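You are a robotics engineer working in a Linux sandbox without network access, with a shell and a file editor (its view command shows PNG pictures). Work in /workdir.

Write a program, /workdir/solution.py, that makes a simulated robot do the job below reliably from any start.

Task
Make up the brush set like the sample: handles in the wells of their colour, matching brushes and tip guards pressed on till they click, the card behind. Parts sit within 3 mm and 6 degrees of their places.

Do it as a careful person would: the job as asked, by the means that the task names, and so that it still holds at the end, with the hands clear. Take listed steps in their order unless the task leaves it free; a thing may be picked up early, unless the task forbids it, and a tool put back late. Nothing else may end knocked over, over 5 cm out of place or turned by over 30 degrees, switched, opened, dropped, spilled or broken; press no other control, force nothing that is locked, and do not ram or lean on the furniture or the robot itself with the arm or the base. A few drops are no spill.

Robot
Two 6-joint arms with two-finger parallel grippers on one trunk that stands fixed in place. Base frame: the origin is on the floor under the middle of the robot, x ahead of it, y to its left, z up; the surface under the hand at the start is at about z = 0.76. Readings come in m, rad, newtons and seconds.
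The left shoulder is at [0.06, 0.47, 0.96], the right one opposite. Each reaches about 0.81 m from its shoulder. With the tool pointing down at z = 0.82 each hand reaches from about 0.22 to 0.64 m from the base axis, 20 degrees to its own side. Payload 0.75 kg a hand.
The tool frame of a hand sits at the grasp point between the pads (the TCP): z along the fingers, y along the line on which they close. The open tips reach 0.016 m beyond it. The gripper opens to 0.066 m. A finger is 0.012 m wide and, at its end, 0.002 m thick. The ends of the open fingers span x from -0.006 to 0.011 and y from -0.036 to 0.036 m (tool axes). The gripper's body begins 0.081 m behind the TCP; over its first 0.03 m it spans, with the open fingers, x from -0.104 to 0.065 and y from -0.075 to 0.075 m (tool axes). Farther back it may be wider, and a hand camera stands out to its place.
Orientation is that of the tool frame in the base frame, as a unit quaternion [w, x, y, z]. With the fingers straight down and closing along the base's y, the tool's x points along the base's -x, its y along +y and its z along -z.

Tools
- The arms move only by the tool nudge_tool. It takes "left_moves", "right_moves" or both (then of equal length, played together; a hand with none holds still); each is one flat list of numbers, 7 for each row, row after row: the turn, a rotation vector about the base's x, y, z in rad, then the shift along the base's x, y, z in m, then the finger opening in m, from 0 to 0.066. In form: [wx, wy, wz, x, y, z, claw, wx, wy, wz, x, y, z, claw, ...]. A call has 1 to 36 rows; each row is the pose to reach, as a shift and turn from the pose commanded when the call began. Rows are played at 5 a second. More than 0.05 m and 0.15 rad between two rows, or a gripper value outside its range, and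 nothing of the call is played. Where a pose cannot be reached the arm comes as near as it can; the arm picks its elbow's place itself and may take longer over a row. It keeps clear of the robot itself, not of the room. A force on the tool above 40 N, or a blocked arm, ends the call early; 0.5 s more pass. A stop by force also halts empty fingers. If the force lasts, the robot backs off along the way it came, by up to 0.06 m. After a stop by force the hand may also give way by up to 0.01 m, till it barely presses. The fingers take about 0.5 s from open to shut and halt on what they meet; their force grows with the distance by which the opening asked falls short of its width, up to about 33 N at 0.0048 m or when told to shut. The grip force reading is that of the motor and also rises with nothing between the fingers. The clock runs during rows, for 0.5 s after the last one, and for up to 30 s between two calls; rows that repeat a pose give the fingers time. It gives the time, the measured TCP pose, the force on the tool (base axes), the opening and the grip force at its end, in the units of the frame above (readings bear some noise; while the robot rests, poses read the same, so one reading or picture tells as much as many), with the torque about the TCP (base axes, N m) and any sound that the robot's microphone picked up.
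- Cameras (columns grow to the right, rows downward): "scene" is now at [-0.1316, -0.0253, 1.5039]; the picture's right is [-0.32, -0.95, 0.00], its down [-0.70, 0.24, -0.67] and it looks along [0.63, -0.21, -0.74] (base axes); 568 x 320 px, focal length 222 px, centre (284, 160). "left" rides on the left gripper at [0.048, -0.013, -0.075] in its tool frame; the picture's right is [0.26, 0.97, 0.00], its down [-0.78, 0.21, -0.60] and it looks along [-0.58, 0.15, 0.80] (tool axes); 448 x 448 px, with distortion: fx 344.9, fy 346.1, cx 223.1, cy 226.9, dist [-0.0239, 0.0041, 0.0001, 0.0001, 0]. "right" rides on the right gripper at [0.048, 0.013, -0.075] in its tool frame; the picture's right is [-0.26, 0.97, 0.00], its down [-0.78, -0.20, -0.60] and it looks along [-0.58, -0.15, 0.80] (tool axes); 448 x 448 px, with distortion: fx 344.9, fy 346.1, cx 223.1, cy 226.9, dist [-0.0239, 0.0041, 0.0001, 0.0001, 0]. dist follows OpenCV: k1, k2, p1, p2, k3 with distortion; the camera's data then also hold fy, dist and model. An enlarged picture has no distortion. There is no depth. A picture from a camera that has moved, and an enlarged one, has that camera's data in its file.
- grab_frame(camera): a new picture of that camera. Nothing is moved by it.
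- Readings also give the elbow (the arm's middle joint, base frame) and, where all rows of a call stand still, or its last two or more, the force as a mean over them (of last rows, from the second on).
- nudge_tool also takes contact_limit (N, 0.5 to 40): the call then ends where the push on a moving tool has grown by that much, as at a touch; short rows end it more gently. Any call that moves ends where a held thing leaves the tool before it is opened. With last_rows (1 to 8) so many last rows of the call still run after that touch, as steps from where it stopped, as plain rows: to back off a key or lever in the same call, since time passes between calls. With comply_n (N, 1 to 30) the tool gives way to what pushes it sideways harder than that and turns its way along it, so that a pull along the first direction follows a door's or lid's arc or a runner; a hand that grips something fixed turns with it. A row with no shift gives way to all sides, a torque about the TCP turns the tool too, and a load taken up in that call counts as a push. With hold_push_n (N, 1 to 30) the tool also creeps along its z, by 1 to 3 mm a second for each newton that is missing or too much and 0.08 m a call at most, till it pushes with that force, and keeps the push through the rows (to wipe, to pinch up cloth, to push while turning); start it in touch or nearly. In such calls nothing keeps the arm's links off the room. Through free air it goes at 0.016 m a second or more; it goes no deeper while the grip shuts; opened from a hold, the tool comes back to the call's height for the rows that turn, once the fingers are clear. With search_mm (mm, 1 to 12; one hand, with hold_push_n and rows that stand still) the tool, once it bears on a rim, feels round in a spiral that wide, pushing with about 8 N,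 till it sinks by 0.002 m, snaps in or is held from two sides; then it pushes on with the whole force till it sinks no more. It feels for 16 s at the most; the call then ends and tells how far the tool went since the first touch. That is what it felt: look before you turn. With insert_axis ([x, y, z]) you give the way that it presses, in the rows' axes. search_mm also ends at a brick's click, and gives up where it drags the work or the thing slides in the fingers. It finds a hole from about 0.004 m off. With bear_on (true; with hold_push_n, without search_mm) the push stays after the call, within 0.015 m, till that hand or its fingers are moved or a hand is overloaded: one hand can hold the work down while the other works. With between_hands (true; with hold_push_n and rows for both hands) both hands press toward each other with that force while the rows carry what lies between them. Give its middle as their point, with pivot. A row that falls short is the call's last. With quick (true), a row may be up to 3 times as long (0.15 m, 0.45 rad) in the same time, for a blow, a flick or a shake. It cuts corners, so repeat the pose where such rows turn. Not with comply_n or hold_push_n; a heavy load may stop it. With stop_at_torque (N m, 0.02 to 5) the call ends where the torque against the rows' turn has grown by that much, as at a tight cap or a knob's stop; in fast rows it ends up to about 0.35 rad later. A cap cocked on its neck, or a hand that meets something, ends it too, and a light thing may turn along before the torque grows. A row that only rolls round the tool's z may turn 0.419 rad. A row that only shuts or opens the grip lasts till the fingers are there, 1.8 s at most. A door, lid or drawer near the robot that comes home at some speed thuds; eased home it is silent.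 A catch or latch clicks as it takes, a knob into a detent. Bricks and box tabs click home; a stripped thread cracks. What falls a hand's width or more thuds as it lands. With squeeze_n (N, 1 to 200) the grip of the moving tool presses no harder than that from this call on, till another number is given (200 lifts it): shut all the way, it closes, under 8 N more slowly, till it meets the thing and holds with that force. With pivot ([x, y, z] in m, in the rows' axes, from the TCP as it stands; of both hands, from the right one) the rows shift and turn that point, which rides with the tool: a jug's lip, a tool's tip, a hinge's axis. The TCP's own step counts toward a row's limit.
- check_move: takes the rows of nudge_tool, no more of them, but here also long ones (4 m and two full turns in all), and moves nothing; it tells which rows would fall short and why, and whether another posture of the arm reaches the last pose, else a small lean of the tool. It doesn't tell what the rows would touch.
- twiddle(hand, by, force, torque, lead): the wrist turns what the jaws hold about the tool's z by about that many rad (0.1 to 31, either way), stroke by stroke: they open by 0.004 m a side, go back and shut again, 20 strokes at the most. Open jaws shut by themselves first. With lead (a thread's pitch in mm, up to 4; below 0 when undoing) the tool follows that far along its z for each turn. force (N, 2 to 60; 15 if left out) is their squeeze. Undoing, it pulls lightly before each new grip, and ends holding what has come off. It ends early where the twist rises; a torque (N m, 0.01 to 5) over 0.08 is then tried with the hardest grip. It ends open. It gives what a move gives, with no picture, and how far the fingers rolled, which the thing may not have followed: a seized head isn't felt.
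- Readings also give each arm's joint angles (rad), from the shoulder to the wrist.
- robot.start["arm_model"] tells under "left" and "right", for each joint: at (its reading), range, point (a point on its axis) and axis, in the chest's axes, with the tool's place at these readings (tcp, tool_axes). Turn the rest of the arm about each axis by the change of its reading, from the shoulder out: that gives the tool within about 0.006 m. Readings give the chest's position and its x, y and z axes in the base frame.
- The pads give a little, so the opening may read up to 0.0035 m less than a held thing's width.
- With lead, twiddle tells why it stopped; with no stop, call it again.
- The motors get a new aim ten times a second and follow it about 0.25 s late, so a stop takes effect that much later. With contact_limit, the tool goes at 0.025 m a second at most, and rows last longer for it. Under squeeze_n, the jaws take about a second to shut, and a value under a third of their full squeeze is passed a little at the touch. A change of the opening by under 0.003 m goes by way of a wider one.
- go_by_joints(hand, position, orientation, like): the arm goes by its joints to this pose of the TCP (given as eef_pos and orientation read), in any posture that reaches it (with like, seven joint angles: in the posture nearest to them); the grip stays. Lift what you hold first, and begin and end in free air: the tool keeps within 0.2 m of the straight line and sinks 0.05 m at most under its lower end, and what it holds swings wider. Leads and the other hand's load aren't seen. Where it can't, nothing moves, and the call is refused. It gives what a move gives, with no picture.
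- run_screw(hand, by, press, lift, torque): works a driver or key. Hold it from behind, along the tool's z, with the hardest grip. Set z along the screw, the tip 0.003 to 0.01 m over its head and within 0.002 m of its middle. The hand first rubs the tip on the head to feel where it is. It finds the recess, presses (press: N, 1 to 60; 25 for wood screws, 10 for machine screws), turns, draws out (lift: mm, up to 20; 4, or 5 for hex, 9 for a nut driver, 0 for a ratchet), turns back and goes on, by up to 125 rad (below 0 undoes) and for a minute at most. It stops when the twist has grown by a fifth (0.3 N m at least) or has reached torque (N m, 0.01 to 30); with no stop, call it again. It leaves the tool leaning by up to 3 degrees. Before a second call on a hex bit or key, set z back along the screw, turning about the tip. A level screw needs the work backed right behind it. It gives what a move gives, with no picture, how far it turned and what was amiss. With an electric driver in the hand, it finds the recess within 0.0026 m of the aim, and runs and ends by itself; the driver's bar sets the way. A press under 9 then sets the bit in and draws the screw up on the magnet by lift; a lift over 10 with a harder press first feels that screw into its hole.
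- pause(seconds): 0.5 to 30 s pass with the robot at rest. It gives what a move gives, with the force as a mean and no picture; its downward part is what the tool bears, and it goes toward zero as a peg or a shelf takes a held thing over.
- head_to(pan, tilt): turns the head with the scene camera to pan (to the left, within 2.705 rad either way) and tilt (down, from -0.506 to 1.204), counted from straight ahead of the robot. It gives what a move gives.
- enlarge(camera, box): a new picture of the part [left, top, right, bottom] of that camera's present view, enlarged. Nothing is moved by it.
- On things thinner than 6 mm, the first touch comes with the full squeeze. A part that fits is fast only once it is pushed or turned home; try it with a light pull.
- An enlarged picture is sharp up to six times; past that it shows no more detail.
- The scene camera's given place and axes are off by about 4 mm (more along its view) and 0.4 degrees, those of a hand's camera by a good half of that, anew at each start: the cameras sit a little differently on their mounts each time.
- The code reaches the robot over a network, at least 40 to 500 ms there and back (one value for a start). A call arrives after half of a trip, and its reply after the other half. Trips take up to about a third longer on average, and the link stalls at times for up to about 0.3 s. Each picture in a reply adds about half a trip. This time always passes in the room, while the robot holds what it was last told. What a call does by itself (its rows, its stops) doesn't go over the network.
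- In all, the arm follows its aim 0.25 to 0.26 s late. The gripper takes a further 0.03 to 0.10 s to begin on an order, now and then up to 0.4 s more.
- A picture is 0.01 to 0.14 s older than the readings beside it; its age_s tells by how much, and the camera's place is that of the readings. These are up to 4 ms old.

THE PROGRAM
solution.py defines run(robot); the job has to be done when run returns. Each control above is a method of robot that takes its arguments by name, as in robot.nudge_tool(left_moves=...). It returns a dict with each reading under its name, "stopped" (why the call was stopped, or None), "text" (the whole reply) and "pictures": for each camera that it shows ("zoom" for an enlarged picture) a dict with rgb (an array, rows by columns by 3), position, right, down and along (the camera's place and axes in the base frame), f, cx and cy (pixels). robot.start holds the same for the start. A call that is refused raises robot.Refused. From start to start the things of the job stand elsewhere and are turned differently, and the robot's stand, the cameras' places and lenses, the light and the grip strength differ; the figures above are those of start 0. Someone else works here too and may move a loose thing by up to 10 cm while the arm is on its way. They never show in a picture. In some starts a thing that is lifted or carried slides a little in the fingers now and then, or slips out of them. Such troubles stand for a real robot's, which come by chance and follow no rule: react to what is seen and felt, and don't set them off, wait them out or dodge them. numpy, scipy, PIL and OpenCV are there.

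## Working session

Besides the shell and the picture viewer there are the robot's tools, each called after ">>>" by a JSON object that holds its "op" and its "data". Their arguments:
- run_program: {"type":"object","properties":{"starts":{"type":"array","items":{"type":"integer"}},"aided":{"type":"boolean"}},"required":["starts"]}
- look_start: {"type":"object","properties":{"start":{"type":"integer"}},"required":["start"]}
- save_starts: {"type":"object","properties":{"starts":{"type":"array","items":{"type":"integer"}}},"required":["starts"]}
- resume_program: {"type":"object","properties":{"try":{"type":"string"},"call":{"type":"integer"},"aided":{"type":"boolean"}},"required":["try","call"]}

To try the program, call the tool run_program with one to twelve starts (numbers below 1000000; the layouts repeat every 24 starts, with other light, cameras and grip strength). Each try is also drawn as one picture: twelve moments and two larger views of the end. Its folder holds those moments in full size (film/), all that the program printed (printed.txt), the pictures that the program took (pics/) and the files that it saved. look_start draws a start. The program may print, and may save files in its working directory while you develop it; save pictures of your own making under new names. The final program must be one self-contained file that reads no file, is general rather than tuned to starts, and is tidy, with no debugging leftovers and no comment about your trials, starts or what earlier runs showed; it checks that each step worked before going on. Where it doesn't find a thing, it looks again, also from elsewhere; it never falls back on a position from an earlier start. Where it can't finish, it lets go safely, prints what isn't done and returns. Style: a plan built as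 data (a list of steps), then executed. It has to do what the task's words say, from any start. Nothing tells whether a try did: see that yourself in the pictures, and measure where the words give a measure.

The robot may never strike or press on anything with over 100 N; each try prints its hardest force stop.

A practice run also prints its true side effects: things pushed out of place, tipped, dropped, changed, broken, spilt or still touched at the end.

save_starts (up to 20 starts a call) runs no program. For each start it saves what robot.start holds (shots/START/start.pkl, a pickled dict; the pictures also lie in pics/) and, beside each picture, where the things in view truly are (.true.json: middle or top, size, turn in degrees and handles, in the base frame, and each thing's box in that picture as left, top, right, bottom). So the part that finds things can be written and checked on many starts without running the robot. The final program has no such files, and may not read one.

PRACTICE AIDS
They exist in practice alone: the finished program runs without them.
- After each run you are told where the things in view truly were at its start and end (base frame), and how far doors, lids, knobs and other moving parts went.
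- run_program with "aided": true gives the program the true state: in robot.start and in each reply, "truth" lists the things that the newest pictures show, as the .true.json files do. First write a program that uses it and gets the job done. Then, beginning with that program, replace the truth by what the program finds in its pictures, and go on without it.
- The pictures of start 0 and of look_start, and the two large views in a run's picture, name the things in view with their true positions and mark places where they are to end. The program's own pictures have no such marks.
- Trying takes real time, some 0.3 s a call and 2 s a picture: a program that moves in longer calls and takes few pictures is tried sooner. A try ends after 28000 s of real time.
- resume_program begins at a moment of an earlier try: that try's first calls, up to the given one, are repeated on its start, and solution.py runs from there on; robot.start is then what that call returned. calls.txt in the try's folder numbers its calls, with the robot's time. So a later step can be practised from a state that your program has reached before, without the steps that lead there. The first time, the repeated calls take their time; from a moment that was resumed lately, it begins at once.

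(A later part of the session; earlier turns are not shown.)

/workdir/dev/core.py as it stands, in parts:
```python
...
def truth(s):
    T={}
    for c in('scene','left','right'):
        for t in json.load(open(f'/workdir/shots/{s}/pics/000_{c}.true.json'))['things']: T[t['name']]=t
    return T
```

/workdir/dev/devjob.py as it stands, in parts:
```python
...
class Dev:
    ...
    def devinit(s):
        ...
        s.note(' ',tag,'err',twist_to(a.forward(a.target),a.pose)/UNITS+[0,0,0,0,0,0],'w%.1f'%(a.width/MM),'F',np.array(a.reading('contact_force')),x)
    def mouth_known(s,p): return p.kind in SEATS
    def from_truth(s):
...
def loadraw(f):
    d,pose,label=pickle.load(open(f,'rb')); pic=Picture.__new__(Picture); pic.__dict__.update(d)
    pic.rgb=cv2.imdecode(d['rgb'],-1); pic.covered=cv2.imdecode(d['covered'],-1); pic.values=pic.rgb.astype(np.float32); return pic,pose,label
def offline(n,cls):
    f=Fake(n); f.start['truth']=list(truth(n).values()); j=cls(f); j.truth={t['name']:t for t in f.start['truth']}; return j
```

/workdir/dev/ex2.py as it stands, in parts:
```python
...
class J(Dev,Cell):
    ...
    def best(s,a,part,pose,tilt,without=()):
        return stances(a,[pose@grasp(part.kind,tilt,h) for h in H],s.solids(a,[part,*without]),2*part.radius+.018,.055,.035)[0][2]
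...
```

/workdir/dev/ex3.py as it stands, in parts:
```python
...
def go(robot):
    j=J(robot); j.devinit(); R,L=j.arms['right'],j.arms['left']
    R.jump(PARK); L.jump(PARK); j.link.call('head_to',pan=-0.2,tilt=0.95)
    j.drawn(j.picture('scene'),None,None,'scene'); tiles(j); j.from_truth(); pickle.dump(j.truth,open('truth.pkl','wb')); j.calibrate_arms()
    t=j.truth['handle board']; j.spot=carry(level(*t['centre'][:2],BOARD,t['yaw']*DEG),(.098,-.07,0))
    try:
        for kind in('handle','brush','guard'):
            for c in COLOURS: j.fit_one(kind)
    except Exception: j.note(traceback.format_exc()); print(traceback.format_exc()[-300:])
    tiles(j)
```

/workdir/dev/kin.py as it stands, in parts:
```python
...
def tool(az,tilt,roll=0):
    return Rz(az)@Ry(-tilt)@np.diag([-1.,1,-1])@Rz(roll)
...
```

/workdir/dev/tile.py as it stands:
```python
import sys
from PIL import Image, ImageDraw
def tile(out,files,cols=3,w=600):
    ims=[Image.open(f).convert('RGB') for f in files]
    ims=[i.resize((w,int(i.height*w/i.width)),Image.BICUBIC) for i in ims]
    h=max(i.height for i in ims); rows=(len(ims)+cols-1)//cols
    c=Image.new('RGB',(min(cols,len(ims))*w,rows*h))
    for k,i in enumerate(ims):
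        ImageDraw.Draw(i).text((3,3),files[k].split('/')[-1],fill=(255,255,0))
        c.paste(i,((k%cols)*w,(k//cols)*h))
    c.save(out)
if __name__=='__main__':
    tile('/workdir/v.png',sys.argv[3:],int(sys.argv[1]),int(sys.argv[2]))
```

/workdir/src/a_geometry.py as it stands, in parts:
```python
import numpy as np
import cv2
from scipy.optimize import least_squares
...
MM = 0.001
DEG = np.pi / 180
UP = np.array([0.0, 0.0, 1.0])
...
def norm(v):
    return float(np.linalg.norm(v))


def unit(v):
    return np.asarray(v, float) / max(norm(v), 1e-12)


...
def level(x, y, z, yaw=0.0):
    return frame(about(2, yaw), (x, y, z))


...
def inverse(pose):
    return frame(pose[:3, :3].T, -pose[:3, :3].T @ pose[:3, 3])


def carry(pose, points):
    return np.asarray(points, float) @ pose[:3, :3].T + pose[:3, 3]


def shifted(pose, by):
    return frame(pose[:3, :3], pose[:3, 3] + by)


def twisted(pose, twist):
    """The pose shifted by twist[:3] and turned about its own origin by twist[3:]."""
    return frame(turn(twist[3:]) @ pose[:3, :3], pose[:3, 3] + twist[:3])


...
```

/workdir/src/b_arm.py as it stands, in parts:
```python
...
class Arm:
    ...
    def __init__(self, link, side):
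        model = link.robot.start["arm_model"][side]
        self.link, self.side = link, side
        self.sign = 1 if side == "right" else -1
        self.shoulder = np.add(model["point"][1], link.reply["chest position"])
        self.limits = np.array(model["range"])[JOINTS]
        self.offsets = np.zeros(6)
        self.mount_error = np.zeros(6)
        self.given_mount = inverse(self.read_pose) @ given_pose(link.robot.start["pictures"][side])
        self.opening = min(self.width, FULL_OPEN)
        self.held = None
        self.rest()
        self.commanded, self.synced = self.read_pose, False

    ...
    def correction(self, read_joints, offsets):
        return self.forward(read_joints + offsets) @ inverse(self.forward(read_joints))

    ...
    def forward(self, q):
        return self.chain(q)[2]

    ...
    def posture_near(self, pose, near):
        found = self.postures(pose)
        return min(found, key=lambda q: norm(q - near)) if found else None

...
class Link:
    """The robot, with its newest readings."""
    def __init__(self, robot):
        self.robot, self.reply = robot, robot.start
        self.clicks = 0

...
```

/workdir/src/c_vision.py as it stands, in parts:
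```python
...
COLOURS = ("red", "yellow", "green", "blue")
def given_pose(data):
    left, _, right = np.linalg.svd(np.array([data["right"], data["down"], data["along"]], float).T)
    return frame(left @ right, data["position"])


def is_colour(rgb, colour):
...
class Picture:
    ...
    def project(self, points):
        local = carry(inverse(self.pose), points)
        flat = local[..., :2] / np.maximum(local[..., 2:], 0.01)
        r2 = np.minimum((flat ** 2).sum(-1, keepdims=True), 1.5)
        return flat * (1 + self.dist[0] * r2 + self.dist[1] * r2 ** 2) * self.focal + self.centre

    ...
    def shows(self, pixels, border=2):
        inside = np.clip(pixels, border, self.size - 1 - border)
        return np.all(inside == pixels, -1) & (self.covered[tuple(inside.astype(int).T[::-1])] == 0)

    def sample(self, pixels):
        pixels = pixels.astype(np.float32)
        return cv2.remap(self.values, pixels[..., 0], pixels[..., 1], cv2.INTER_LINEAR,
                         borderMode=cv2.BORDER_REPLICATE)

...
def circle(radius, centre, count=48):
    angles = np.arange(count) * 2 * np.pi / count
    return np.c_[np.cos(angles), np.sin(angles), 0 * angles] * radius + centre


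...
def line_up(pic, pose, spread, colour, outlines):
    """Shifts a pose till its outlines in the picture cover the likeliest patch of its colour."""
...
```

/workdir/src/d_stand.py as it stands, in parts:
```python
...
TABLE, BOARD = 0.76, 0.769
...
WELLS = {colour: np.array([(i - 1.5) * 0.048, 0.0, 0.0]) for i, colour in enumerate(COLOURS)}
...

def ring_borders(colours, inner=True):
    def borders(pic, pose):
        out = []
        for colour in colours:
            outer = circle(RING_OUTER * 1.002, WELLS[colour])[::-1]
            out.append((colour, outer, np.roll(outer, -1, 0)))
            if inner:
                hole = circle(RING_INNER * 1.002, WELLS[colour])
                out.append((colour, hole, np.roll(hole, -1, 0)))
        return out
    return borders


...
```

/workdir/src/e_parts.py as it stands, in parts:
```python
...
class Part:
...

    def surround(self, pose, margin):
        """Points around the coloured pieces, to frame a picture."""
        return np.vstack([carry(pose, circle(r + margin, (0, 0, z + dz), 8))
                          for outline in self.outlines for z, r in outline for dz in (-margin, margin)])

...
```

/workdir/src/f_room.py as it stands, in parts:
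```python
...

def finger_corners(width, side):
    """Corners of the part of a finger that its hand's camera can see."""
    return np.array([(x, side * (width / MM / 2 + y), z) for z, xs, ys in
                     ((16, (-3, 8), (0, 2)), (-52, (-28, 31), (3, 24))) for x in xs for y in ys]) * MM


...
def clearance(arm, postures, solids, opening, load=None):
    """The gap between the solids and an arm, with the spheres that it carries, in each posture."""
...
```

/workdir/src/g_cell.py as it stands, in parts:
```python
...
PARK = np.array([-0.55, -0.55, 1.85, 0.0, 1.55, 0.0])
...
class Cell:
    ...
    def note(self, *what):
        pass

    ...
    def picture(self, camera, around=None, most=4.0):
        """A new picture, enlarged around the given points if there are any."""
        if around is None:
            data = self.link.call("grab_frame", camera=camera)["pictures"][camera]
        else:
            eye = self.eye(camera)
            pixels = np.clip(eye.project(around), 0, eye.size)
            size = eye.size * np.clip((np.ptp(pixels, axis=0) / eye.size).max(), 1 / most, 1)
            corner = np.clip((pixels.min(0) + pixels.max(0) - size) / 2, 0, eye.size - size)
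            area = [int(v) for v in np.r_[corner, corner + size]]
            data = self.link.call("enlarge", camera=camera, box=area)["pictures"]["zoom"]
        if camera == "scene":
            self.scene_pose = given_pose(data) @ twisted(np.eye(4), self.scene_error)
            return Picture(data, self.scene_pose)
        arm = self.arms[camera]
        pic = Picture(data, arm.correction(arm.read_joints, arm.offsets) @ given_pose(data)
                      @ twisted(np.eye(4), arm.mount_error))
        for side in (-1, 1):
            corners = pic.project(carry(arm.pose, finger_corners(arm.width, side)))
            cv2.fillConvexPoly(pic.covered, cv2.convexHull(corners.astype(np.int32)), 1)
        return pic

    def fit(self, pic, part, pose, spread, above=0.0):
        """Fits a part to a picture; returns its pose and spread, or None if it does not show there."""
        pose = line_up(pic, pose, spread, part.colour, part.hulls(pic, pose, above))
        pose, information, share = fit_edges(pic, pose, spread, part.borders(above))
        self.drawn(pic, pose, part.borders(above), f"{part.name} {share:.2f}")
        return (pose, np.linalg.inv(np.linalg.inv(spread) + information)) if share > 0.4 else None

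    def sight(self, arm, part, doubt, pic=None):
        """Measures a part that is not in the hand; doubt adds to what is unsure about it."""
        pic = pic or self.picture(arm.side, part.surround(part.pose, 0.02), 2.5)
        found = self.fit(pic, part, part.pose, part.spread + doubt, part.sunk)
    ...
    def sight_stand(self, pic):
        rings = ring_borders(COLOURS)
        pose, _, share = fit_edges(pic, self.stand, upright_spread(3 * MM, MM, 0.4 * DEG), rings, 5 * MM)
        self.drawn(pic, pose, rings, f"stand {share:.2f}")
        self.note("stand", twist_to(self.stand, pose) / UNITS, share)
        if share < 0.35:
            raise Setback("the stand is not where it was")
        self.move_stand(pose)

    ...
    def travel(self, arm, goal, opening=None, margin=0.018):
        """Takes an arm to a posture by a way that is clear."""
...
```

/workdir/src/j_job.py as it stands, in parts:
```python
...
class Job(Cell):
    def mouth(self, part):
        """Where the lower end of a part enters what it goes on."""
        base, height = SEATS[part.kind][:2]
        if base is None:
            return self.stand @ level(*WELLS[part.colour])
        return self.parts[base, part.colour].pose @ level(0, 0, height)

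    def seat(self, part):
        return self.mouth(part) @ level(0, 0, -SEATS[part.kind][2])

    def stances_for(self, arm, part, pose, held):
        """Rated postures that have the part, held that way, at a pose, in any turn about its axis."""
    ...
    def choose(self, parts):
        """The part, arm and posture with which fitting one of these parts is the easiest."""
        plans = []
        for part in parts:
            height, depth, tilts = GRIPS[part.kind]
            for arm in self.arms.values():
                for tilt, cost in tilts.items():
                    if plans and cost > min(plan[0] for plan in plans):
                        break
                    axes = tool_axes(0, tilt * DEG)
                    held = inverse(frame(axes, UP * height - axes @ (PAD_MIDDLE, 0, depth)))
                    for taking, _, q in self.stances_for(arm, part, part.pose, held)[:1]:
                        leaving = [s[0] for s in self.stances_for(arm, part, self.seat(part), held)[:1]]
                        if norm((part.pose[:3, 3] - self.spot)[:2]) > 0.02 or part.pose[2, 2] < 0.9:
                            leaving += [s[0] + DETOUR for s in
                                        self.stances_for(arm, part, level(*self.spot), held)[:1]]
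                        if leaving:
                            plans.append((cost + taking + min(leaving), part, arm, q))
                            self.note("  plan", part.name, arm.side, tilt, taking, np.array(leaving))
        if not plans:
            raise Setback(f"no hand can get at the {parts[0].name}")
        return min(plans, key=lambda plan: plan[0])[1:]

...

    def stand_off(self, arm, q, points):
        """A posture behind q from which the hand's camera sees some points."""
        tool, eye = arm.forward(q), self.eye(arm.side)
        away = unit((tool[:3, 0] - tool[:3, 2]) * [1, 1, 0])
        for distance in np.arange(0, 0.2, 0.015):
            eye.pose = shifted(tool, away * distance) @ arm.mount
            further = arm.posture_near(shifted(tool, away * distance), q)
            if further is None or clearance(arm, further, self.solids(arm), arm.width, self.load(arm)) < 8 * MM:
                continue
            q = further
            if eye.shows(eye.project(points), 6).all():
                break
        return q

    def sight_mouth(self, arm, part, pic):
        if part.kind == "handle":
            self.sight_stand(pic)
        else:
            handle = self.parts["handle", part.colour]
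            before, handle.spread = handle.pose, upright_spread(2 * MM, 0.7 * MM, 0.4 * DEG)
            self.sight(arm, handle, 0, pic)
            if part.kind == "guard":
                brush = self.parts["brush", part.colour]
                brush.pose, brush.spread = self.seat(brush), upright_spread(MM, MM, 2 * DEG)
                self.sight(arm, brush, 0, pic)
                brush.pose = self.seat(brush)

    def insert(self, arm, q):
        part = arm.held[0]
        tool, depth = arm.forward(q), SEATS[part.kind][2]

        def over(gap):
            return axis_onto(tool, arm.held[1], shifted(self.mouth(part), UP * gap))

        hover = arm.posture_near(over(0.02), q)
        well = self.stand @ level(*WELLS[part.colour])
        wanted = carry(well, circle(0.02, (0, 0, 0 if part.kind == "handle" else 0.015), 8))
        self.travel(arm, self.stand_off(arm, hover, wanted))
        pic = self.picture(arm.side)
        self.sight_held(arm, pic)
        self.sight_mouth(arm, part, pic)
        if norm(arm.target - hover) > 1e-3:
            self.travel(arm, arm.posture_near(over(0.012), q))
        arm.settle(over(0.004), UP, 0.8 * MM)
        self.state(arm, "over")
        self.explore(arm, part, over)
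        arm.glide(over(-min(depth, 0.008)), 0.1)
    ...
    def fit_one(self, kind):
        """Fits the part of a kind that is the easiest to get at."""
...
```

View /workdir/v.png

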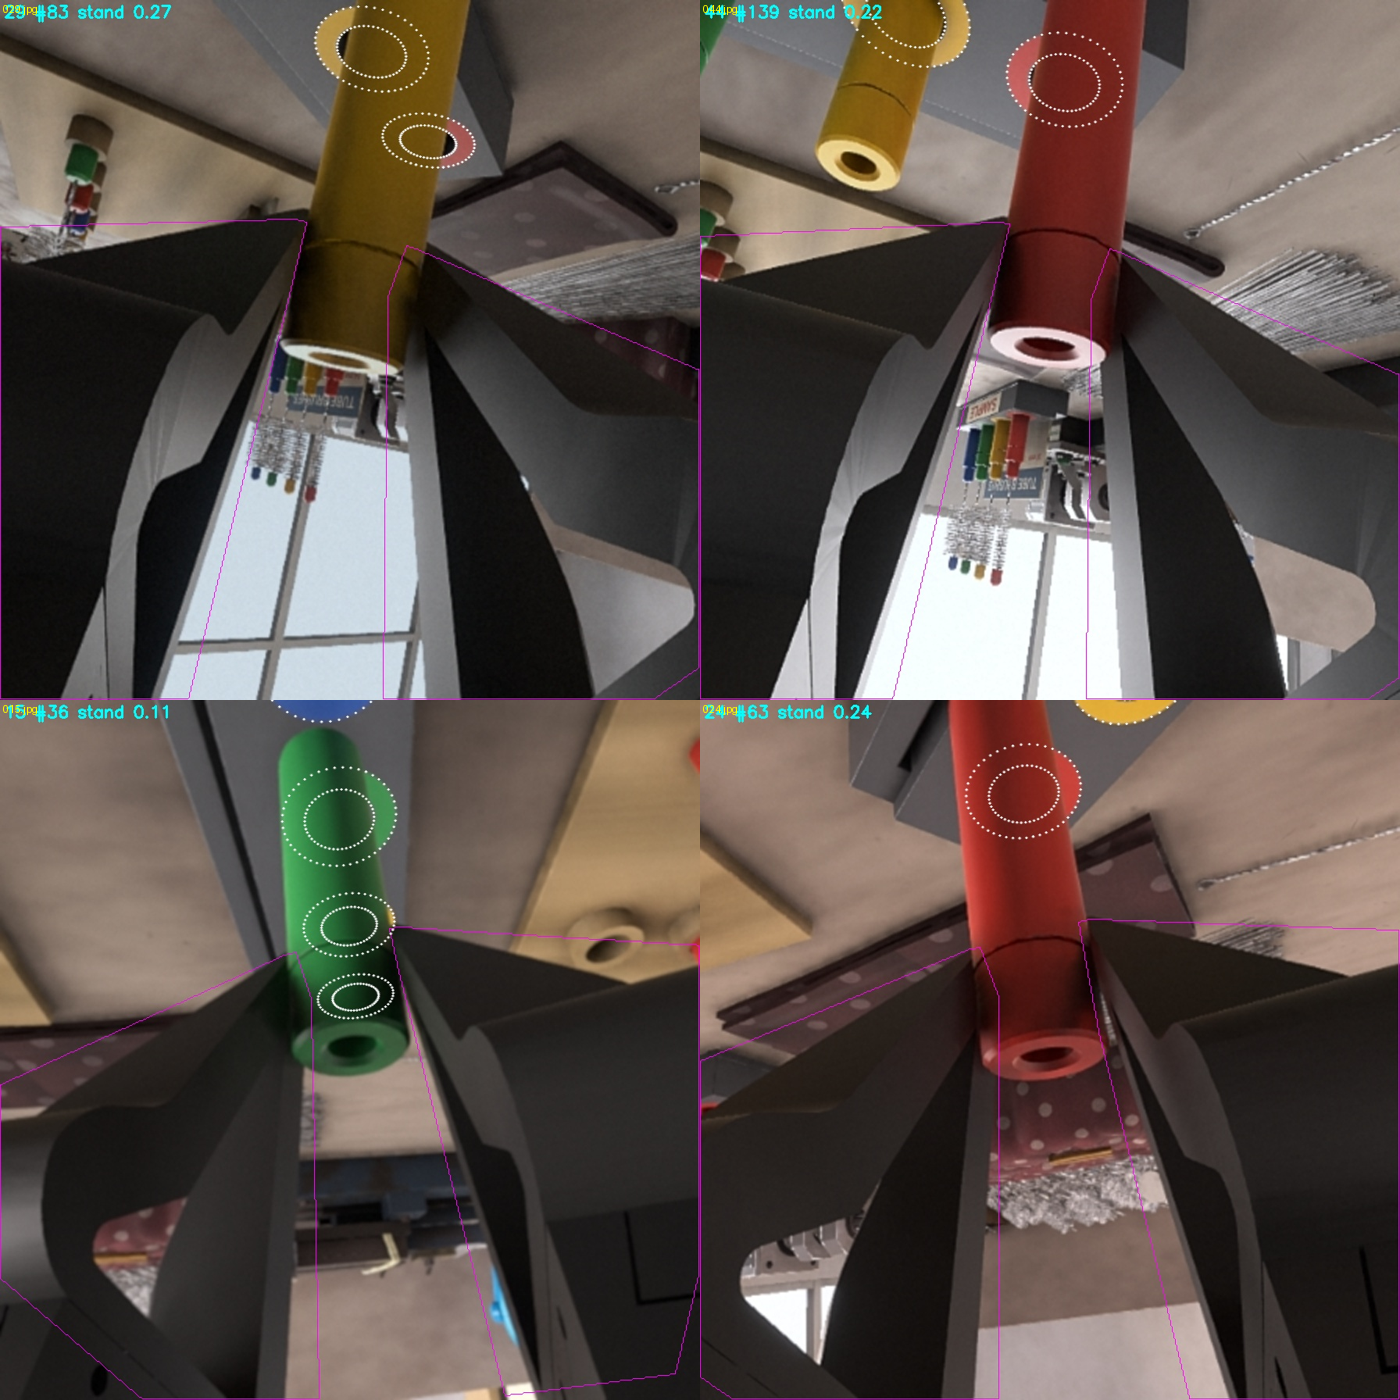

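```bash
cd /workdir; python3 - <<'E'
import re
def sub(f,a,b,n=1):
    s=open(f).read(); assert a in s,(f,a); open(f,'w').write(s.replace(a,b) if n==0 else s.replace(a,b,n))
sub('src/a_geometry.py','import numpy as np\n','import copy\n\nimport numpy as np\n')
sub('src/c_vision.py','''    def sample(self, pixels):''','''    def behind(self, bodies):
        """The picture with convex bodies, each a set of points, marked as covering it."""
        out = copy.copy(self)
        out.covered = self.covered.copy()
        for points in bodies:
            pixels = np.clip(self.project(points), -5000, 5000).astype(np.int32)
            if carry(inverse(self.pose), points)[:, 2].min() > 0:
                cv2.fillConvexPoly(out.covered, cv2.convexHull(pixels), 1)
        return out

    def sample(self, pixels):''')
sub('src/e_parts.py','''    def surround(self, pose, margin):''','''    def bodies(self, pose):
        """What of the part stands out of its socket, as sets of points."""
        return [carry(pose, np.vstack([circle(radius + MM, (0, 0, z), 12) for z in (max(low, self.sunk), high)]))
                for low, high, radius in self.drums if high > self.sunk]

    def surround(self, pose, margin):''')
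sub('src/d_stand.py','''def ring_borders(colours, inner=True):
    def borders(pic, pose):
        out = []
        for colour in colours:''','''def ring_borders(empty=COLOURS):
    def borders(pic, pose):
        out = []
        for colour in COLOURS:''')
sub('src/d_stand.py','            if inner:','            if colour in empty:')
sub('src/d_stand.py','ring_borders(COLOURS)','ring_borders()')
sub('src/g_cell.py','''        arm = self.arms[camera]
        pic = Picture(data, arm.correction(arm.read_joints, arm.offsets) @ given_pose(data)
                      @ twisted(np.eye(4), arm.mount_error))
        for side in (-1, 1):
            corners = pic.project(carry(arm.pose, finger_corners(arm.width, side)))
            cv2.fillConvexPoly(pic.covered, cv2.convexHull(corners.astype(np.int32)), 1)
        return pic
''','''        arm = self.arms[camera]
        pic = Picture(data, arm.correction(arm.read_joints, arm.offsets) @ given_pose(data)
                      @ twisted(np.eye(4), arm.mount_error))
        return pic.behind(finger_bodies(arm.pose, arm.width))

    def pose_of(self, part):
        return next((a.pose @ a.held[1] for a in self.arms.values() if a.held and a.held[0] is part),
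                    part.pose)

    def screened(self, pic, target, seen=()):
        """The picture with the parts, but for those to be seen, marked where they hide a point."""
        eye, bodies = pic.pose[:3, 3], []
        for part in self.parts.values():
            if part not in seen and part.pose is not None:
                bodies += [body for body in part.bodies(self.pose_of(part))
                           if norm(body.mean(0) - eye) < norm(target - eye) + 0.005]
        return pic.behind(bodies)
''')
sub('src/g_cell.py','''        pose = line_up(pic, pose, spread, part.colour''','''        own = [other for other in self.parts.values() if other.colour == part.colour and other.fitted]
        pic = self.screened(pic, carry(pose, UP * part.outlines[0][-1, 0]), [part] + own)
        pose = line_up(pic, pose, spread, part.colour''')
sub('src/g_cell.py','''        rings = ring_borders(COLOURS)
''','''        rings = ring_borders([colour for colour in COLOURS if not self.parts["handle", colour].fitted])
        pic = self.screened(pic, self.stand[:3, 3] - UP * 0.1)
''')
sub('src/g_cell.py','ring_borders(COLOURS)','ring_borders()')
sub('src/f_room.py','''def finger_corners(width, side):
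    """Corners of the part of a finger that its hand's camera can see."""
    return np.array([(x, side * (width / MM / 2 + y), z) for z, xs, ys in
                     ((16, (-3, 8), (0, 2)), (-52, (-28, 31), (3, 24))) for x in xs for y in ys]) * MM
''','''def finger_bodies(tool, width):
    """Corners of what a hand's camera sees of the two fingers."""
    corners = np.array([(x, width / MM / 2 + y, z) for z, xs, ys in
                        ((16, (-3, 8), (0, 2)), (-52, (-28, 31), (3, 24))) for x in xs for y in ys]) * MM
    return [carry(tool, corners * (1, side, 1)) for side in (-1, 1)]
''')
s=open('src/j_job.py').read()
a=s.index('    def stand_off'); b=s.index('    def sight_mouth')
s=s[:a]+'''    def stand_off(self, arm, q, points, seen):
        """A posture near q from which the hand's camera sees some points past what the hand holds."""
        (part, held), tool, eye = arm.held, arm.forward(q), self.eye(arm.side)
        away = unit((tool[:3, 0] - tool[:3, 2]) * [1, 1, 0])
        solids, load, rated = self.solids(arm), self.load(arm), [(1.5, 0, q)]
        for shift in [away * a + tool[:3, 1] * b + UP * c for a in (0, 0.03, 0.06, 0.1)
                      for b in (0, -0.025, 0.025, -0.045, 0.045) for c in (0, 0.04)]:
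            further = arm.posture_near(shifted(tool, shift), q)
            if further is not None and clearance(arm, further, solids, arm.width, load) > 8 * MM:
                there = arm.forward(further)
                eye.pose = there @ arm.mount
                view = self.screened(eye.behind(finger_bodies(there, arm.width) + part.bodies(there @ held)),
                                     points.mean(0), [part, *seen])
                hidden = 1 - view.shows(view.project(points), 10).mean()
                rated.append((hidden + 4 * norm(shift) + 0.3 * norm(further - q), len(rated), further))
        return min(rated)[2]

'''+s[b:]
s=s.replace('''        well = self.stand @ level(*WELLS[part.colour])
        wanted = carry(well, circle(0.02, (0, 0, 0 if part.kind == "handle" else 0.015), 8))
        self.travel(arm, self.stand_off(arm, hover, wanted))
''','''        own = [p for p in self.parts.values() if p.colour == part.colour and p.fitted]
        if part.kind == "handle":
            wanted = carry(self.mouth(part), circle(0.02, (0, 0, 0), 12))
        else:
            wanted = carry(own[0].pose, np.vstack([circle(0.013, (0, 0, z), 6) for z in (0.05, 0.08, 0.09)]))
        self.travel(arm, self.stand_off(arm, hover, wanted, own))
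''')
s=s.replace('''                            self.note("  plan", part.name, arm.side, tilt, taking, np.array(leaving))
''','')
s=s.replace('''        return min(plans, key=lambda plan: plan[0])[1:]''','''        best = min(plans, key=lambda plan: plan[0])
        self.note("plan", best[1].name, best[2].side, best[0], best[3])
        return best[1:]''')
open('src/j_job.py','w').write(s)

s=open('dev/devjob.py').read()
s=s.replace('''    def mouth_known''','''    def checkpoint(s,tag):
        link=s.link; keep={k:s.__dict__.pop(k) for k in('logf','link')}
        for a in s.arms.values(): a.link=None
        pickle.dump((s.__dict__,link.start,link.clicks),open(f'ck_{s.calls}.pkl','wb'))
        s.__dict__.update(keep)
        for a in s.arms.values(): a.link=link
        s.note('CHECKPOINT',tag)
    @classmethod
    def restore(cls,robot,f):
        s=cls.__new__(cls); d,start,clicks=pickle.load(open(f,'rb')); s.__dict__.update(d)
        s.link=Link(robot); s.link.start=start; s.link.clicks=clicks
        for a in s.arms.values(): a.link=s.link
        t,n=s.truth,s.calls; s.devinit(); s.truth={**t,**s.truth}; s.calls=n; return s
    def mouth_known''')
open('dev/devjob.py','w').write(s)
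sub('src/b_arm.py','self.robot, self.reply = robot, robot.start','self.robot, self.start, self.reply = robot, robot.start, robot.start')
sub('src/b_arm.py','link.robot.start','link.start',0)
sub('src/g_cell.py','link.robot.start','link.start',0)
sub('dev/ex3.py','''            for c in COLOURS: j.fit_one(kind)''','''            for c in COLOURS: j.fit_one(kind); j.checkpoint(kind)''')
E
cat >> dev/t14.py <<'E'
E
head -30 runs/010_start0/calls.txt | cut -c1-150; python3 - <<'E'
import sys; sys.path.insert(0,'/workdir/dev')
from ex3 import *
j=offline(0,J); j.from_truth(); j.note=lambda *w:None; j.scene_pose=np.eye(4)
for a in j.arms.values(): a.target=PARK; a.__class__=type('A',(Arm,),{'joints':PARK})
t=j.truth['handle board']; j.spot=carry(level(*t['centre'][:2],BOARD,t['yaw']*DEG),(.098,-.07,0))
p,a,q=j.choose([p for p in j.parts.values() if p.kind=='handle'])
held=inverse(a.forward(q))@p.pose; d=j.stances_for(a,p,j.seat(p),held); a.held=(p,held)
h=a.posture_near(shifted(a.forward(d[0][2]),UP*.048),d[0][2]); t=time.time()
r=j.stand_off(a,h,carry(j.mouth(p),circle(.02,(0,0,0),12)),[]); print(a.forward(r)[:3,3]-a.forward(h)[:3,3],time.time()-t)
E
```

```text
1 1.7 s go_by_joints
2 4.4 s go_by_joints
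3 5.5 s head_to
4 5.6 s grab_frame
5 5.8 s enlarge
6 5.9 s enlarge
7 6.1 s enlarge
8 6.2 s enlarge
9 10.1 s nudge_tool
10 10.2 s grab_frame
11 13.0 s nudge_tool
12 13.1 s grab_frame
13 17.4 s nudge_tool
14 17.5 s grab_frame
15 19.8 s nudge_tool
16 19.9 s grab_frame
17 24.4 s nudge_tool
18 29.2 s nudge_tool
19 29.3 s grab_frame
20 31.4 s nudge_tool
21 31.5 s grab_frame
22 34.8 s nudge_tool
23 34.9 s grab_frame
24 40.5 s nudge_tool
25 51.5 s nudge_tool
26 51.6 s enlarge
27 52.9 s nudge_tool
28 54.7 s nudge_tool
29 56.5 s nudge_tool
30 56.6 s enlarge
[-0.0535  0.0082  0.    ] 0.08671689033508301
```

>>> {"op": "run_program", "data": {"starts": [0,3,5,7], "aided": true}}

```text
start 0: the program ran to its end; ended at 229 s after 150 calls; force stops 0; side effects: none; picture: runs/011_start0/film.png
truly, at the start (base frame, m): empty brush stand middle [0.407, -0.146, 0.778], turned 155.0 degrees; red handle middle [0.454, 0.103, 0.809], turned -90.0 degrees; yellow handle middle [0.455, 0.211, 0.809], turned -90.0 degrees; green handle middle [0.454, 0.049, 0.809], turned -90.0 degrees; blue handle middle [0.455, 0.157, 0.809], turned -90.0 degrees; header card middle [0.501, -0.406, 0.826], turned -82.0 degrees; thin nylon brush middle [0.389, -0.394, 0.837], turned -82.0 degrees; red tip guard middle [0.365, 0.065, 0.777], turned 93.0 degrees; slim nylon brush middle [0.403, -0.501, 0.837], turned -82.0 degrees; yellow tip guard middle [0.379, 0.172, 0.777], turned -46.0 degrees; medium nylon brush middle [0.381, -0.341, 0.837], turned -82.0 degrees; green tip guard middle [0.36, 0.212, 0.777], turned -90.0 degrees; thick nylon brush middle [0.396, -0.448, 0.837], turned -82.0 degrees; blue tip guard middle [0.359, 0.104, 0.777], turned -90.0 degrees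; brush board middle [0.442, -0.414, 0.772], turned -82.0 degrees; handle board middle [0.409, 0.13, 0.77], turned -90.0 degrees
truly, at the end (base frame, m): empty brush stand middle [0.407, -0.146, 0.778], turned 155.0 degrees; red handle middle [0.335, 0.027, 0.809], turned -110.0 degrees; yellow handle middle [0.434, -0.146, 0.808], turned 177.0 degrees; green handle middle [0.39, -0.126, 0.808], turned -94.0 degrees; blue handle middle [0.347, -0.107, 0.808], turned -74.0 degrees; header card middle [0.501, -0.406, 0.826], turned -82.0 degrees; thin nylon brush middle [0.389, -0.394, 0.837], turned -82.0 degrees; slim nylon brush middle [0.403, -0.501, 0.837], turned -82.0 degrees; medium nylon brush middle [0.381, -0.341, 0.837], turned -82.0 degrees; thick nylon brush middle [0.396, -0.448, 0.837], turned -82.0 degrees; bench drawer middle [0.408, -0.07, 0.669], slid to 0.0 (shut 0.0, open 0.25); handle board middle [0.405, 0.134, 0.77], turned -89.0 degrees; half-bald tube brush middle [0.61, 0.015, 0.768], turned -90.0 degrees; dotted arm cloth middle [0.61, -0.292, 0.766], its own corners [[0.547, -0.159, 0.763], [0.575, -0.431, 0.763], [0.58, -0.432, 0.769], [0.553, -0.161, 0.769]], 53% lying open; brush board middle [0.442, -0.414, 0.772], turned -82.0 degrees; hairpin wire middle [0.69, -0.271, 0.762], turned -83.0 degrees
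truly, parts that move: bench drawer slides from 0 (shut) to 250 (open) mm: 0 at the start, 0 to 0 on the way, 0 at the end; black feeder lever turns from 0 (shut) to 8 (open) degrees: -0 at the start, -0 to -0 on the way, -0 at the end
~~~~^^^^^^
  File "/workdir/src/j_job.py", line 183, in fit_one
    part, arm, q = self.choose(loose)
                   ~~~~~~~~~~~^^^^^^^
  File "/workdir/src/j_job.py", line 63, in choose
    raise Setback(f"no hand can get at the {parts[0].name}")
core.Setback: no hand can get at the red handle

start 3: the program ran to its end; ended at 250 s after 167 calls; force stops 0; side effects: bs handle red is still touched; picture: runs/011_start3/film.png
truly, at the start (base frame, m): empty brush stand middle [0.418, -0.089, 0.778], turned -172.0 degrees; red handle middle [0.478, 0.121, 0.809], turned -86.0 degrees; yellow handle middle [0.47, 0.229, 0.809], turned -86.0 degrees; green handle middle [0.482, 0.067, 0.809], turned -86.0 degrees; blue handle middle [0.474, 0.175, 0.809], turned -86.0 degrees; header card middle [0.497, -0.35, 0.826], turned -85.0 degrees; thin nylon brush middle [0.385, -0.333, 0.837], turned -85.0 degrees; red tip guard middle [0.393, 0.073, 0.777], turned -53.0 degrees; slim nylon brush middle [0.395, -0.44, 0.837], turned -85.0 degrees; yellow tip guard middle [0.379, 0.168, 0.777], turned -86.0 degrees; medium nylon brush middle [0.381, -0.279, 0.837], turned -85.0 degrees; green tip guard middle [0.375, 0.238, 0.777], turned -48.0 degrees; thick nylon brush middle [0.39, -0.387, 0.837], turned -85.0 degrees; blue tip guard middle [0.374, 0.104, 0.777], turned 12.0 degrees; handle board middle [0.431, 0.145, 0.77], turned -86.0 degrees; brush board middle [0.438, -0.355, 0.772], turned -85.0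 degrees
truly, at the end (base frame, m): empty brush stand middle [0.418, -0.089, 0.778], turned -172.0 degrees; red handle middle [0.487, -0.067, 0.839], turned -86.0 degrees; yellow handle middle [0.441, -0.075, 0.808], turned -78.0 degrees; green handle middle [0.393, -0.081, 0.808], turned -88.0 degrees; blue handle middle [0.345, -0.088, 0.808], turned -88.0 degrees; header card middle [0.497, -0.35, 0.826], turned -85.0 degrees; thin nylon brush middle [0.385, -0.333, 0.837], turned -85.0 degrees; slim nylon brush middle [0.395, -0.44, 0.837], turned -85.0 degrees; medium nylon brush middle [0.381, -0.279, 0.837], turned -85.0 degrees; thick nylon brush middle [0.39, -0.387, 0.837], turned -85.0 degrees; half-bald tube brush middle [0.61, 0.015, 0.768], turned -90.0 degrees; bench drawer middle [0.408, -0.07, 0.669], slid to 0.0 (shut 0.0, open 0.25); handle board middle [0.426, 0.149, 0.77], turned -85.0 degrees; dotted arm cloth middle [0.61, -0.292, 0.766], its own corners [[0.547, -0.159, 0.763], [0.575, -0.431, 0.763], [0.58, -0.432, 0.769], [0.553, -0.161, 0.769]], 53% lying open; hairpin wire middle [0.696, -0.266, 0.764], turned -84.0 degrees; hairpin wire middle [0.69, -0.271, 0.762], turned -83.0 degrees
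truly, parts that move: bench drawer slides from 0 (shut) to 250 (open) mm: 0 at the start, 0 to 0 on the way, 0 at the end
          ~~~~~~~~~~~~~^^^^^^^^^^^^^^
  File "/workdir/src/j_job.py", line 128, in sight_mouth
    self.sight_stand(pic)
    ~~~~~~~~~~~~~~~~^^^^^
  File "/workdir/src/g_cell.py", line 121, in sight_stand
    raise Setback("the stand is not where it was")
core.Setback: the stand is not where it was

start 5: the program ran to its end; ended at 176 s after 115 calls; force stops 0; side effects: bs handle yellow is still touched; picture: runs/011_start5/film.png
truly, at the start (base frame, m): empty brush stand middle [0.421, -0.129, 0.778], turned -170.0 degrees; red handle middle [0.467, 0.075, 0.809], turned -82.0 degrees; yellow handle middle [0.452, 0.182, 0.809], turned -82.0 degrees; green handle middle [0.474, 0.022, 0.809], turned -82.0 degrees; blue handle middle [0.459, 0.129, 0.809], turned -82.0 degrees; header card middle [0.511, -0.381, 0.826], turned -89.0 degrees; thin nylon brush middle [0.401, -0.355, 0.837], turned -89.0 degrees; red tip guard middle [0.38, 0.009, 0.777], turned -82.0 degrees; slim nylon brush middle [0.402, -0.463, 0.837], turned -89.0 degrees; yellow tip guard middle [0.365, 0.116, 0.777], turned -82.0 degrees; medium nylon brush middle [0.401, -0.301, 0.837], turned -89.0 degrees; green tip guard middle [0.376, 0.175, 0.777], turned 27.0 degrees; thick nylon brush middle [0.402, -0.409, 0.837], turned -89.0 degrees; blue tip guard middle [0.373, 0.062, 0.777], turned -82.0 degrees; handle board middle [0.418, 0.096, 0.77], turned -82.0 degrees; brush board middle [0.452, -0.382, 0.772], turned -89.0 degrees
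truly, at the end (base frame, m): empty brush stand middle [0.421, -0.129, 0.778], turned -170.0 degrees; red handle middle [0.49, -0.105, 0.808], turned -126.0 degrees; yellow handle middle [0.459, -0.042, 0.856], turned -152.0 degrees; green handle middle [0.395, -0.122, 0.808], turned -110.0 degrees; blue handle middle [0.348, -0.131, 0.808], turned -152.0 degrees; header card middle [0.511, -0.381, 0.826], turned -89.0 degrees; thin nylon brush middle [0.401, -0.355, 0.837], turned -89.0 degrees; slim nylon brush middle [0.402, -0.463, 0.837], turned -89.0 degrees; medium nylon brush middle [0.401, -0.301, 0.837], turned -89.0 degrees; thick nylon brush middle [0.402, -0.409, 0.837], turned -89.0 degrees; handle board middle [0.415, 0.094, 0.77], turned -83.0 degrees; half-bald tube brush middle [0.61, 0.015, 0.768], turned -90.0 degrees; bench drawer middle [0.408, -0.07, 0.669], slid to 0.0 (shut 0.0, open 0.25); dotted arm cloth middle [0.61, -0.292, 0.766], its own corners [[0.547, -0.159, 0.763], [0.575, -0.431, 0.763], [0.58, -0.432, 0.769], [0.553, -0.161, 0.769]], 53% lying open; hairpin wire middle [0.696, -0.266, 0.764], turned -84.0 degrees; hairpin wire middle [0.69, -0.271, 0.762], turned -83.0 degrees
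truly, parts that move: bench drawer slides from 0 (shut) to 250 (open) mm: 0 at the start, 0 to 0 on the way, 0 at the end; black feeder lever turns from 0 (shut) to 8 (open) degrees: -0 at the start, -0 to -0 on the way, -0 at the end

    ~~~~~~~~~~~~~~~~^^^^^^^^^^^^^^^^
  File "/workdir/src/j_job.py", line 128, in sight_mouth
    self.sight_stand(pic)
    ~~~~~~~~~~~~~~~~^^^^^
  File "/workdir/src/g_cell.py", line 121, in sight_stand
    raise Setback("the stand is not where it was")
core.Setback: the stand is not where it was

start 7: the program ran to its end; ended at 100 s after 66 calls; force stops 0; side effects: bs handle red is still touched; bs handle red does not stay where it was left; picture: runs/011_start7/film.png
truly, at the start (base frame, m): empty brush stand middle [0.434, -0.14, 0.778], turned 123.0 degrees; red handle middle [0.452, 0.087, 0.809], turned -90.0 degrees; yellow handle middle [0.452, 0.195, 0.809], turned -90.0 degrees; green handle middle [0.452, 0.033, 0.809], turned -90.0 degrees; blue handle middle [0.452, 0.141, 0.809], turned -90.0 degrees; header card middle [0.486, -0.44, 0.826], turned -96.0 degrees; thin nylon brush middle [0.379, -0.402, 0.837], turned -96.0 degrees; red tip guard middle [0.357, 0.033, 0.777], turned -90.0 degrees; slim nylon brush middle [0.368, -0.509, 0.837], turned -96.0 degrees; yellow tip guard middle [0.357, 0.141, 0.777], turned -90.0 degrees; medium nylon brush middle [0.384, -0.348, 0.837], turned -96.0 degrees; green tip guard middle [0.371, 0.203, 0.777], turned 126.0 degrees; thick nylon brush middle [0.374, -0.456, 0.837], turned -96.0 degrees; blue tip guard middle [0.357, 0.087, 0.777], turned -90.0 degrees; handle board middle [0.407, 0.114, 0.77], turned -90.0 degrees; brush board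 middle [0.426, -0.434, 0.772], turned -96.0 degrees
truly, at the end (base frame, m): empty brush stand middle [0.434, -0.14, 0.778], turned 123.0 degrees; red handle middle [0.481, -0.195, 0.84], turned -148.0 degrees; yellow handle middle [0.452, 0.194, 0.809], turned -90.0 degrees; green handle middle [0.43, -0.114, 0.808], turned -97.0 degrees; blue handle middle [0.452, 0.14, 0.809], turned -90.0 degrees; header card middle [0.486, -0.44, 0.826], turned -96.0 degrees; thin nylon brush middle [0.379, -0.402, 0.837], turned -96.0 degrees; slim nylon brush middle [0.368, -0.509, 0.837], turned -96.0 degrees; medium nylon brush middle [0.384, -0.348, 0.837], turned -96.0 degrees; thick nylon brush middle [0.374, -0.456, 0.837], turned -96.0 degrees; dotted arm cloth middle [0.61, -0.292, 0.766], its own corners [[0.547, -0.159, 0.763], [0.575, -0.431, 0.763], [0.58, -0.432, 0.769], [0.553, -0.161, 0.769]], 53% lying open; hairpin wire middle [0.69, -0.271, 0.762], turned -83.0 degrees; hairpin wire middle [0.689, -0.278, 0.76], turned -81.0 degrees; hairpin wire middle [0.696, -0.266, 0.764], turned -84.0 degrees; hairpin wire middle [0.694, -0.27, 0.763], turned -81.0 degrees; bench drawer middle [0.408, -0.07, 0.669], slid to 0.0 (shut 0.0, open 0.25)
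truly, parts that move: bench drawer slides from 0 (shut) to 250 (open) mm: 0 at the start, 0 to 0 on the way, 0 at the end; black feeder lever turns from 0 (shut) to 8 (open) degrees: -0 at the start, -0 to -0 on the way, -0 at the end
          ~~~~~~~~~~~~~^^^^^^^^^^^^^^
  File "/workdir/src/j_job.py", line 128, in sight_mouth
    self.sight_stand(pic)
    ~~~~~~~~~~~~~~~~^^^^^
  File "/workdir/src/g_cell.py", line 121, in sight_stand
    raise Setback("the stand is not where it was")
core.Setback: the stand is not where it was
```

```bash
cd /workdir; for s in 0 3 5 7; do echo == $s; grep -v "^ *File\|^    \|view " runs/011_start$s/log.txt | grep "plan\|stand\|fitted\|again\|Setb" | cut -c1-140 | tail -12; done;  python3 dev/tile.py 3 520 $(for s in 3 5 7; do ls runs/011_start$s/fits/*.jpg | tail -4 | head -1; done)
```

```text
== 0
  91.2 #56 plan yellow handle left 4.126 [0.6,0.4,1.8,-0.0,0.7,0.1]
 114.2 #72 plan yellow handle left 4.47 [1.3,0.6,1.6,-1.0,0.9,1.9]
 135.7 #83 stand [-1.0,-0.6,0.2,0.0,0.1,-0.1] 0.9739
 144.7 #89 stand [0.1,-0.3,0.3,-0.0,-0.1,-0.0] 1
 154.6 #97 fitted yellow handle [0.3,-0.2,-2.7,0.9,-0.1,110.4]
 154.6 #97 plan red handle left 4.17 [0.7,0.6,1.4,0.0,0.8,-0.2]
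 177.0 #114 plan green handle left 5.605 [0.9,0.6,1.5,-0.6,0.6,1.0]
 197.4 #127 stand [0.2,-1.6,0.2,-0.1,-0.1,0.0] 0.9206
 208.9 #134 stand [-0.1,-0.2,0.4,-0.1,-0.2,-0.1] 1
 218.2 #139   again err [-1.0,-0.4,7.0,-0.2,-0.2,-0.3] w18.6 F [1.8,-1.7,3.0] off [-0.8,-0.6,11.0]
 227.7 #147 fitted green handle [1.2,0.3,-1.2,-0.6,-0.6,-160.0]
core.Setback: no hand can get at the red handle
== 3
 126.0 #79 fitted yellow handle [0.2,-0.4,-3.0,1.0,-0.5,179.8]
 126.0 #79 plan green handle left 3.778 [0.7,0.7,1.3,0.4,0.9,-0.9]
 144.6 #92 stand [0.5,-0.7,0.2,0.1,-0.0,0.0] 1
 156.1 #99 stand [-0.3,0.4,-0.0,0.1,-0.1,-0.0] 1
 165.8 #104   again err [1.5,-1.5,3.0,-0.4,-0.1,-0.1] w18.9 F [0.0,-1.3,2.3] off [1.6,-2.0,7.0]
 176.0 #112 fitted green handle [-0.3,-0.5,-0.7,0.4,-0.3,170.4]
 176.0 #112 plan red handle left 4.169 [0.7,0.6,1.4,0.0,0.9,-0.0]
 200.2 #130 plan red handle left 6.077 [1.1,0.5,1.7,-0.8,0.6,1.3]
 220.7 #146 plan red handle left 6.099 [0.8,0.5,1.7,0.8,0.6,-1.4]
 237.8 #157 stand [0.1,0.2,-0.2,-0.1,0.1,0.0] 0.6937
 249.1 #164 stand [0.0,0.0,0.0,0.0,0.0,0.0] 0
core.Setback: the stand is not where it was
== 5
  76.7 #49 fitted green handle [1.1,-0.6,-0.8,0.2,0.1,139.7]
  76.7 #49 plan red handle right 2.02 [0.9,0.9,0.9,-0.1,0.7,0.1]
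  96.3 #62 stand [-0.2,-0.1,0.0,-0.0,0.0,-0.0] 0.9649
 101.8 #66 stand [0.0,0.1,0.2,0.0,-0.0,0.0] 1
 111.1 #74 fitted red handle [0.9,-0.4,-0.7,0.6,-0.1,130.2]
 111.1 #74 plan blue handle right 4.694 [1.0,1.0,0.8,0.1,0.5,-0.2]
 133.1 #86 stand [-0.1,0.4,-0.5,0.1,-0.0,0.1] 0.944
 140.2 #91 stand [-0.1,0.1,0.3,0.0,-0.0,0.0] 1
 149.4 #99 fitted blue handle [-0.8,0.9,0.3,0.4,-0.3,100.0]
 149.4 #99 plan yellow handle left 6.337 [0.8,0.4,1.9,-0.9,0.6,1.5]
 174.8 #112 stand [1.8,1.5,-0.3,0.0,0.0,-0.0] 0.25
core.Setback: the stand is not where it was
== 7
  39.6 #24 plan green handle right 0.6201 [0.9,0.9,1.0,-0.0,0.8,0.1]
  59.6 #35 stand [-0.4,0.3,-0.1,0.1,-0.1,-0.0] 0.9716
  66.9 #40 stand [-0.1,0.0,0.2,0.2,-0.3,0.1] 0.9091
  76.5 #48 fitted green handle [0.3,0.8,-0.7,0.5,0.6,-129.7]
  76.5 #48 plan red handle right 2.248 [1.0,0.9,0.9,-0.1,0.7,0.2]
  93.2 #59 stand [0.3,-0.5,-0.3,0.0,0.2,-0.1] 0.9813
  98.9 #63 stand [0.0,0.0,0.0,0.0,0.0,0.0] 0
core.Setback: the stand is not where it was
```

View /workdir/v.png

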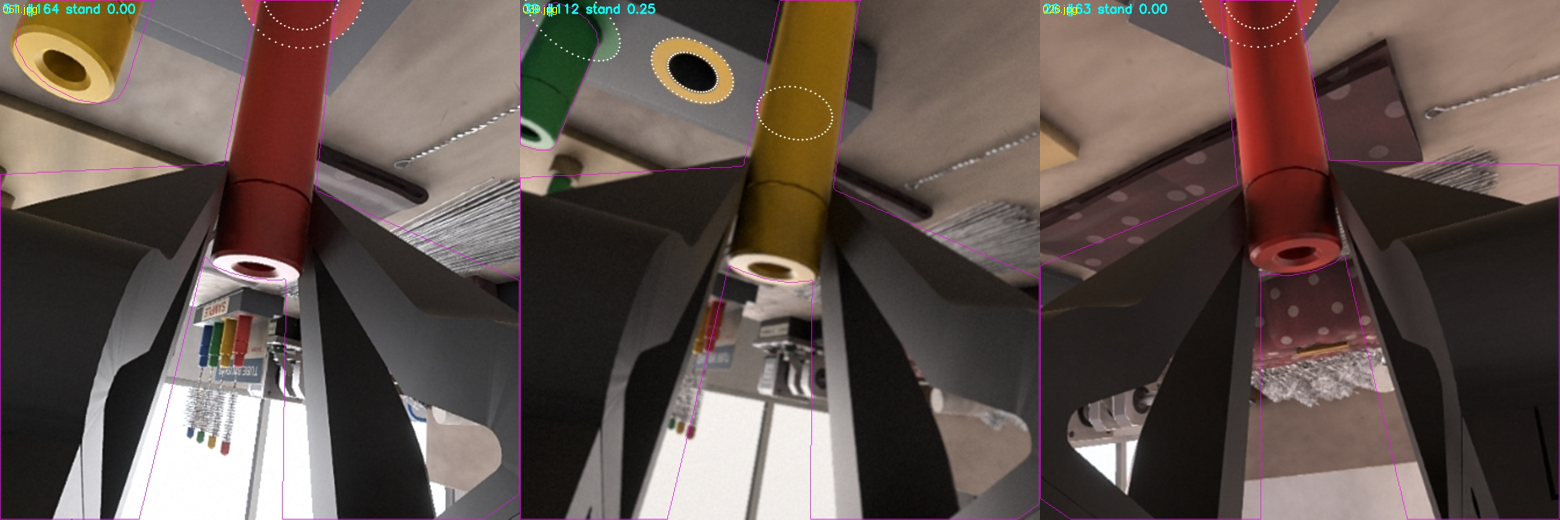

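```bash
cd /workdir; python3 - <<'E'
import sys; sys.path.insert(0,'/workdir/dev')
from ex3 import *
import glob
# colour of rings in all stand pictures so far
st={c:[] for c in COLOURS}
for f in sorted(glob.glob('runs/01[01]*/raw/*.pkl')):
    pic,pose,label=loadraw(f)
    if not label.startswith('stand') or label.endswith('0.00'): continue
    for c in COLOURS:
        px=pic.project(carry(pose,circle(.0145,WELLS[c],24))); ok=pic.shows(px,4)
        if ok.sum()>12:
            v=np.median(pic.sample(px[ok][None])[0],0); st[c].append((v,f))
for c in COLOURS:
    a=np.array([v for v,f in st[c]]); sat=1-a.min(1)/a.max(1); o=np.argsort(sat)
    print(c,len(a),'fail',(~is_colour(a,c)).sum(),[(a[i].astype(int).tolist(),st[c][i][1][5:15]+st[c][i][1][-7:-4]) for i in o[:5]],'median sat %.2f'%np.median(sat))
E
```

```text
red 68 fail 4 [([164, 99, 96], '010_start0011'), ([165, 98, 96], '011_start0011'), ([193, 104, 102], '011_start3049'), ([216, 102, 98], '011_start3009'), ([216, 101, 98], '010_start3009')] median sat 0.68
yellow 74 fail 4 [([41, 82, 44], '010_start5015'), ([188, 155, 86], '011_start0011'), ([187, 155, 85], '010_start0011'), ([234, 210, 103], '011_start3009'), ([234, 210, 103], '010_start3009')] median sat 0.73
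green 68 fail 0 [([84, 128, 91], '010_start0011'), ([84, 128, 91], '011_start0011'), ([82, 129, 85], '010_start7008'), ([82, 129, 84], '011_start7008'), ([92, 161, 103], '011_start5009')] median sat 0.47
blue 59 fail 0 [([74, 92, 139], '010_start0011'), ([73, 92, 139], '011_start0011'), ([94, 120, 188], '011_start5009'), ([94, 121, 189], '010_start5009'), ([85, 112, 178], '010_start0006')] median sat 0.58
```

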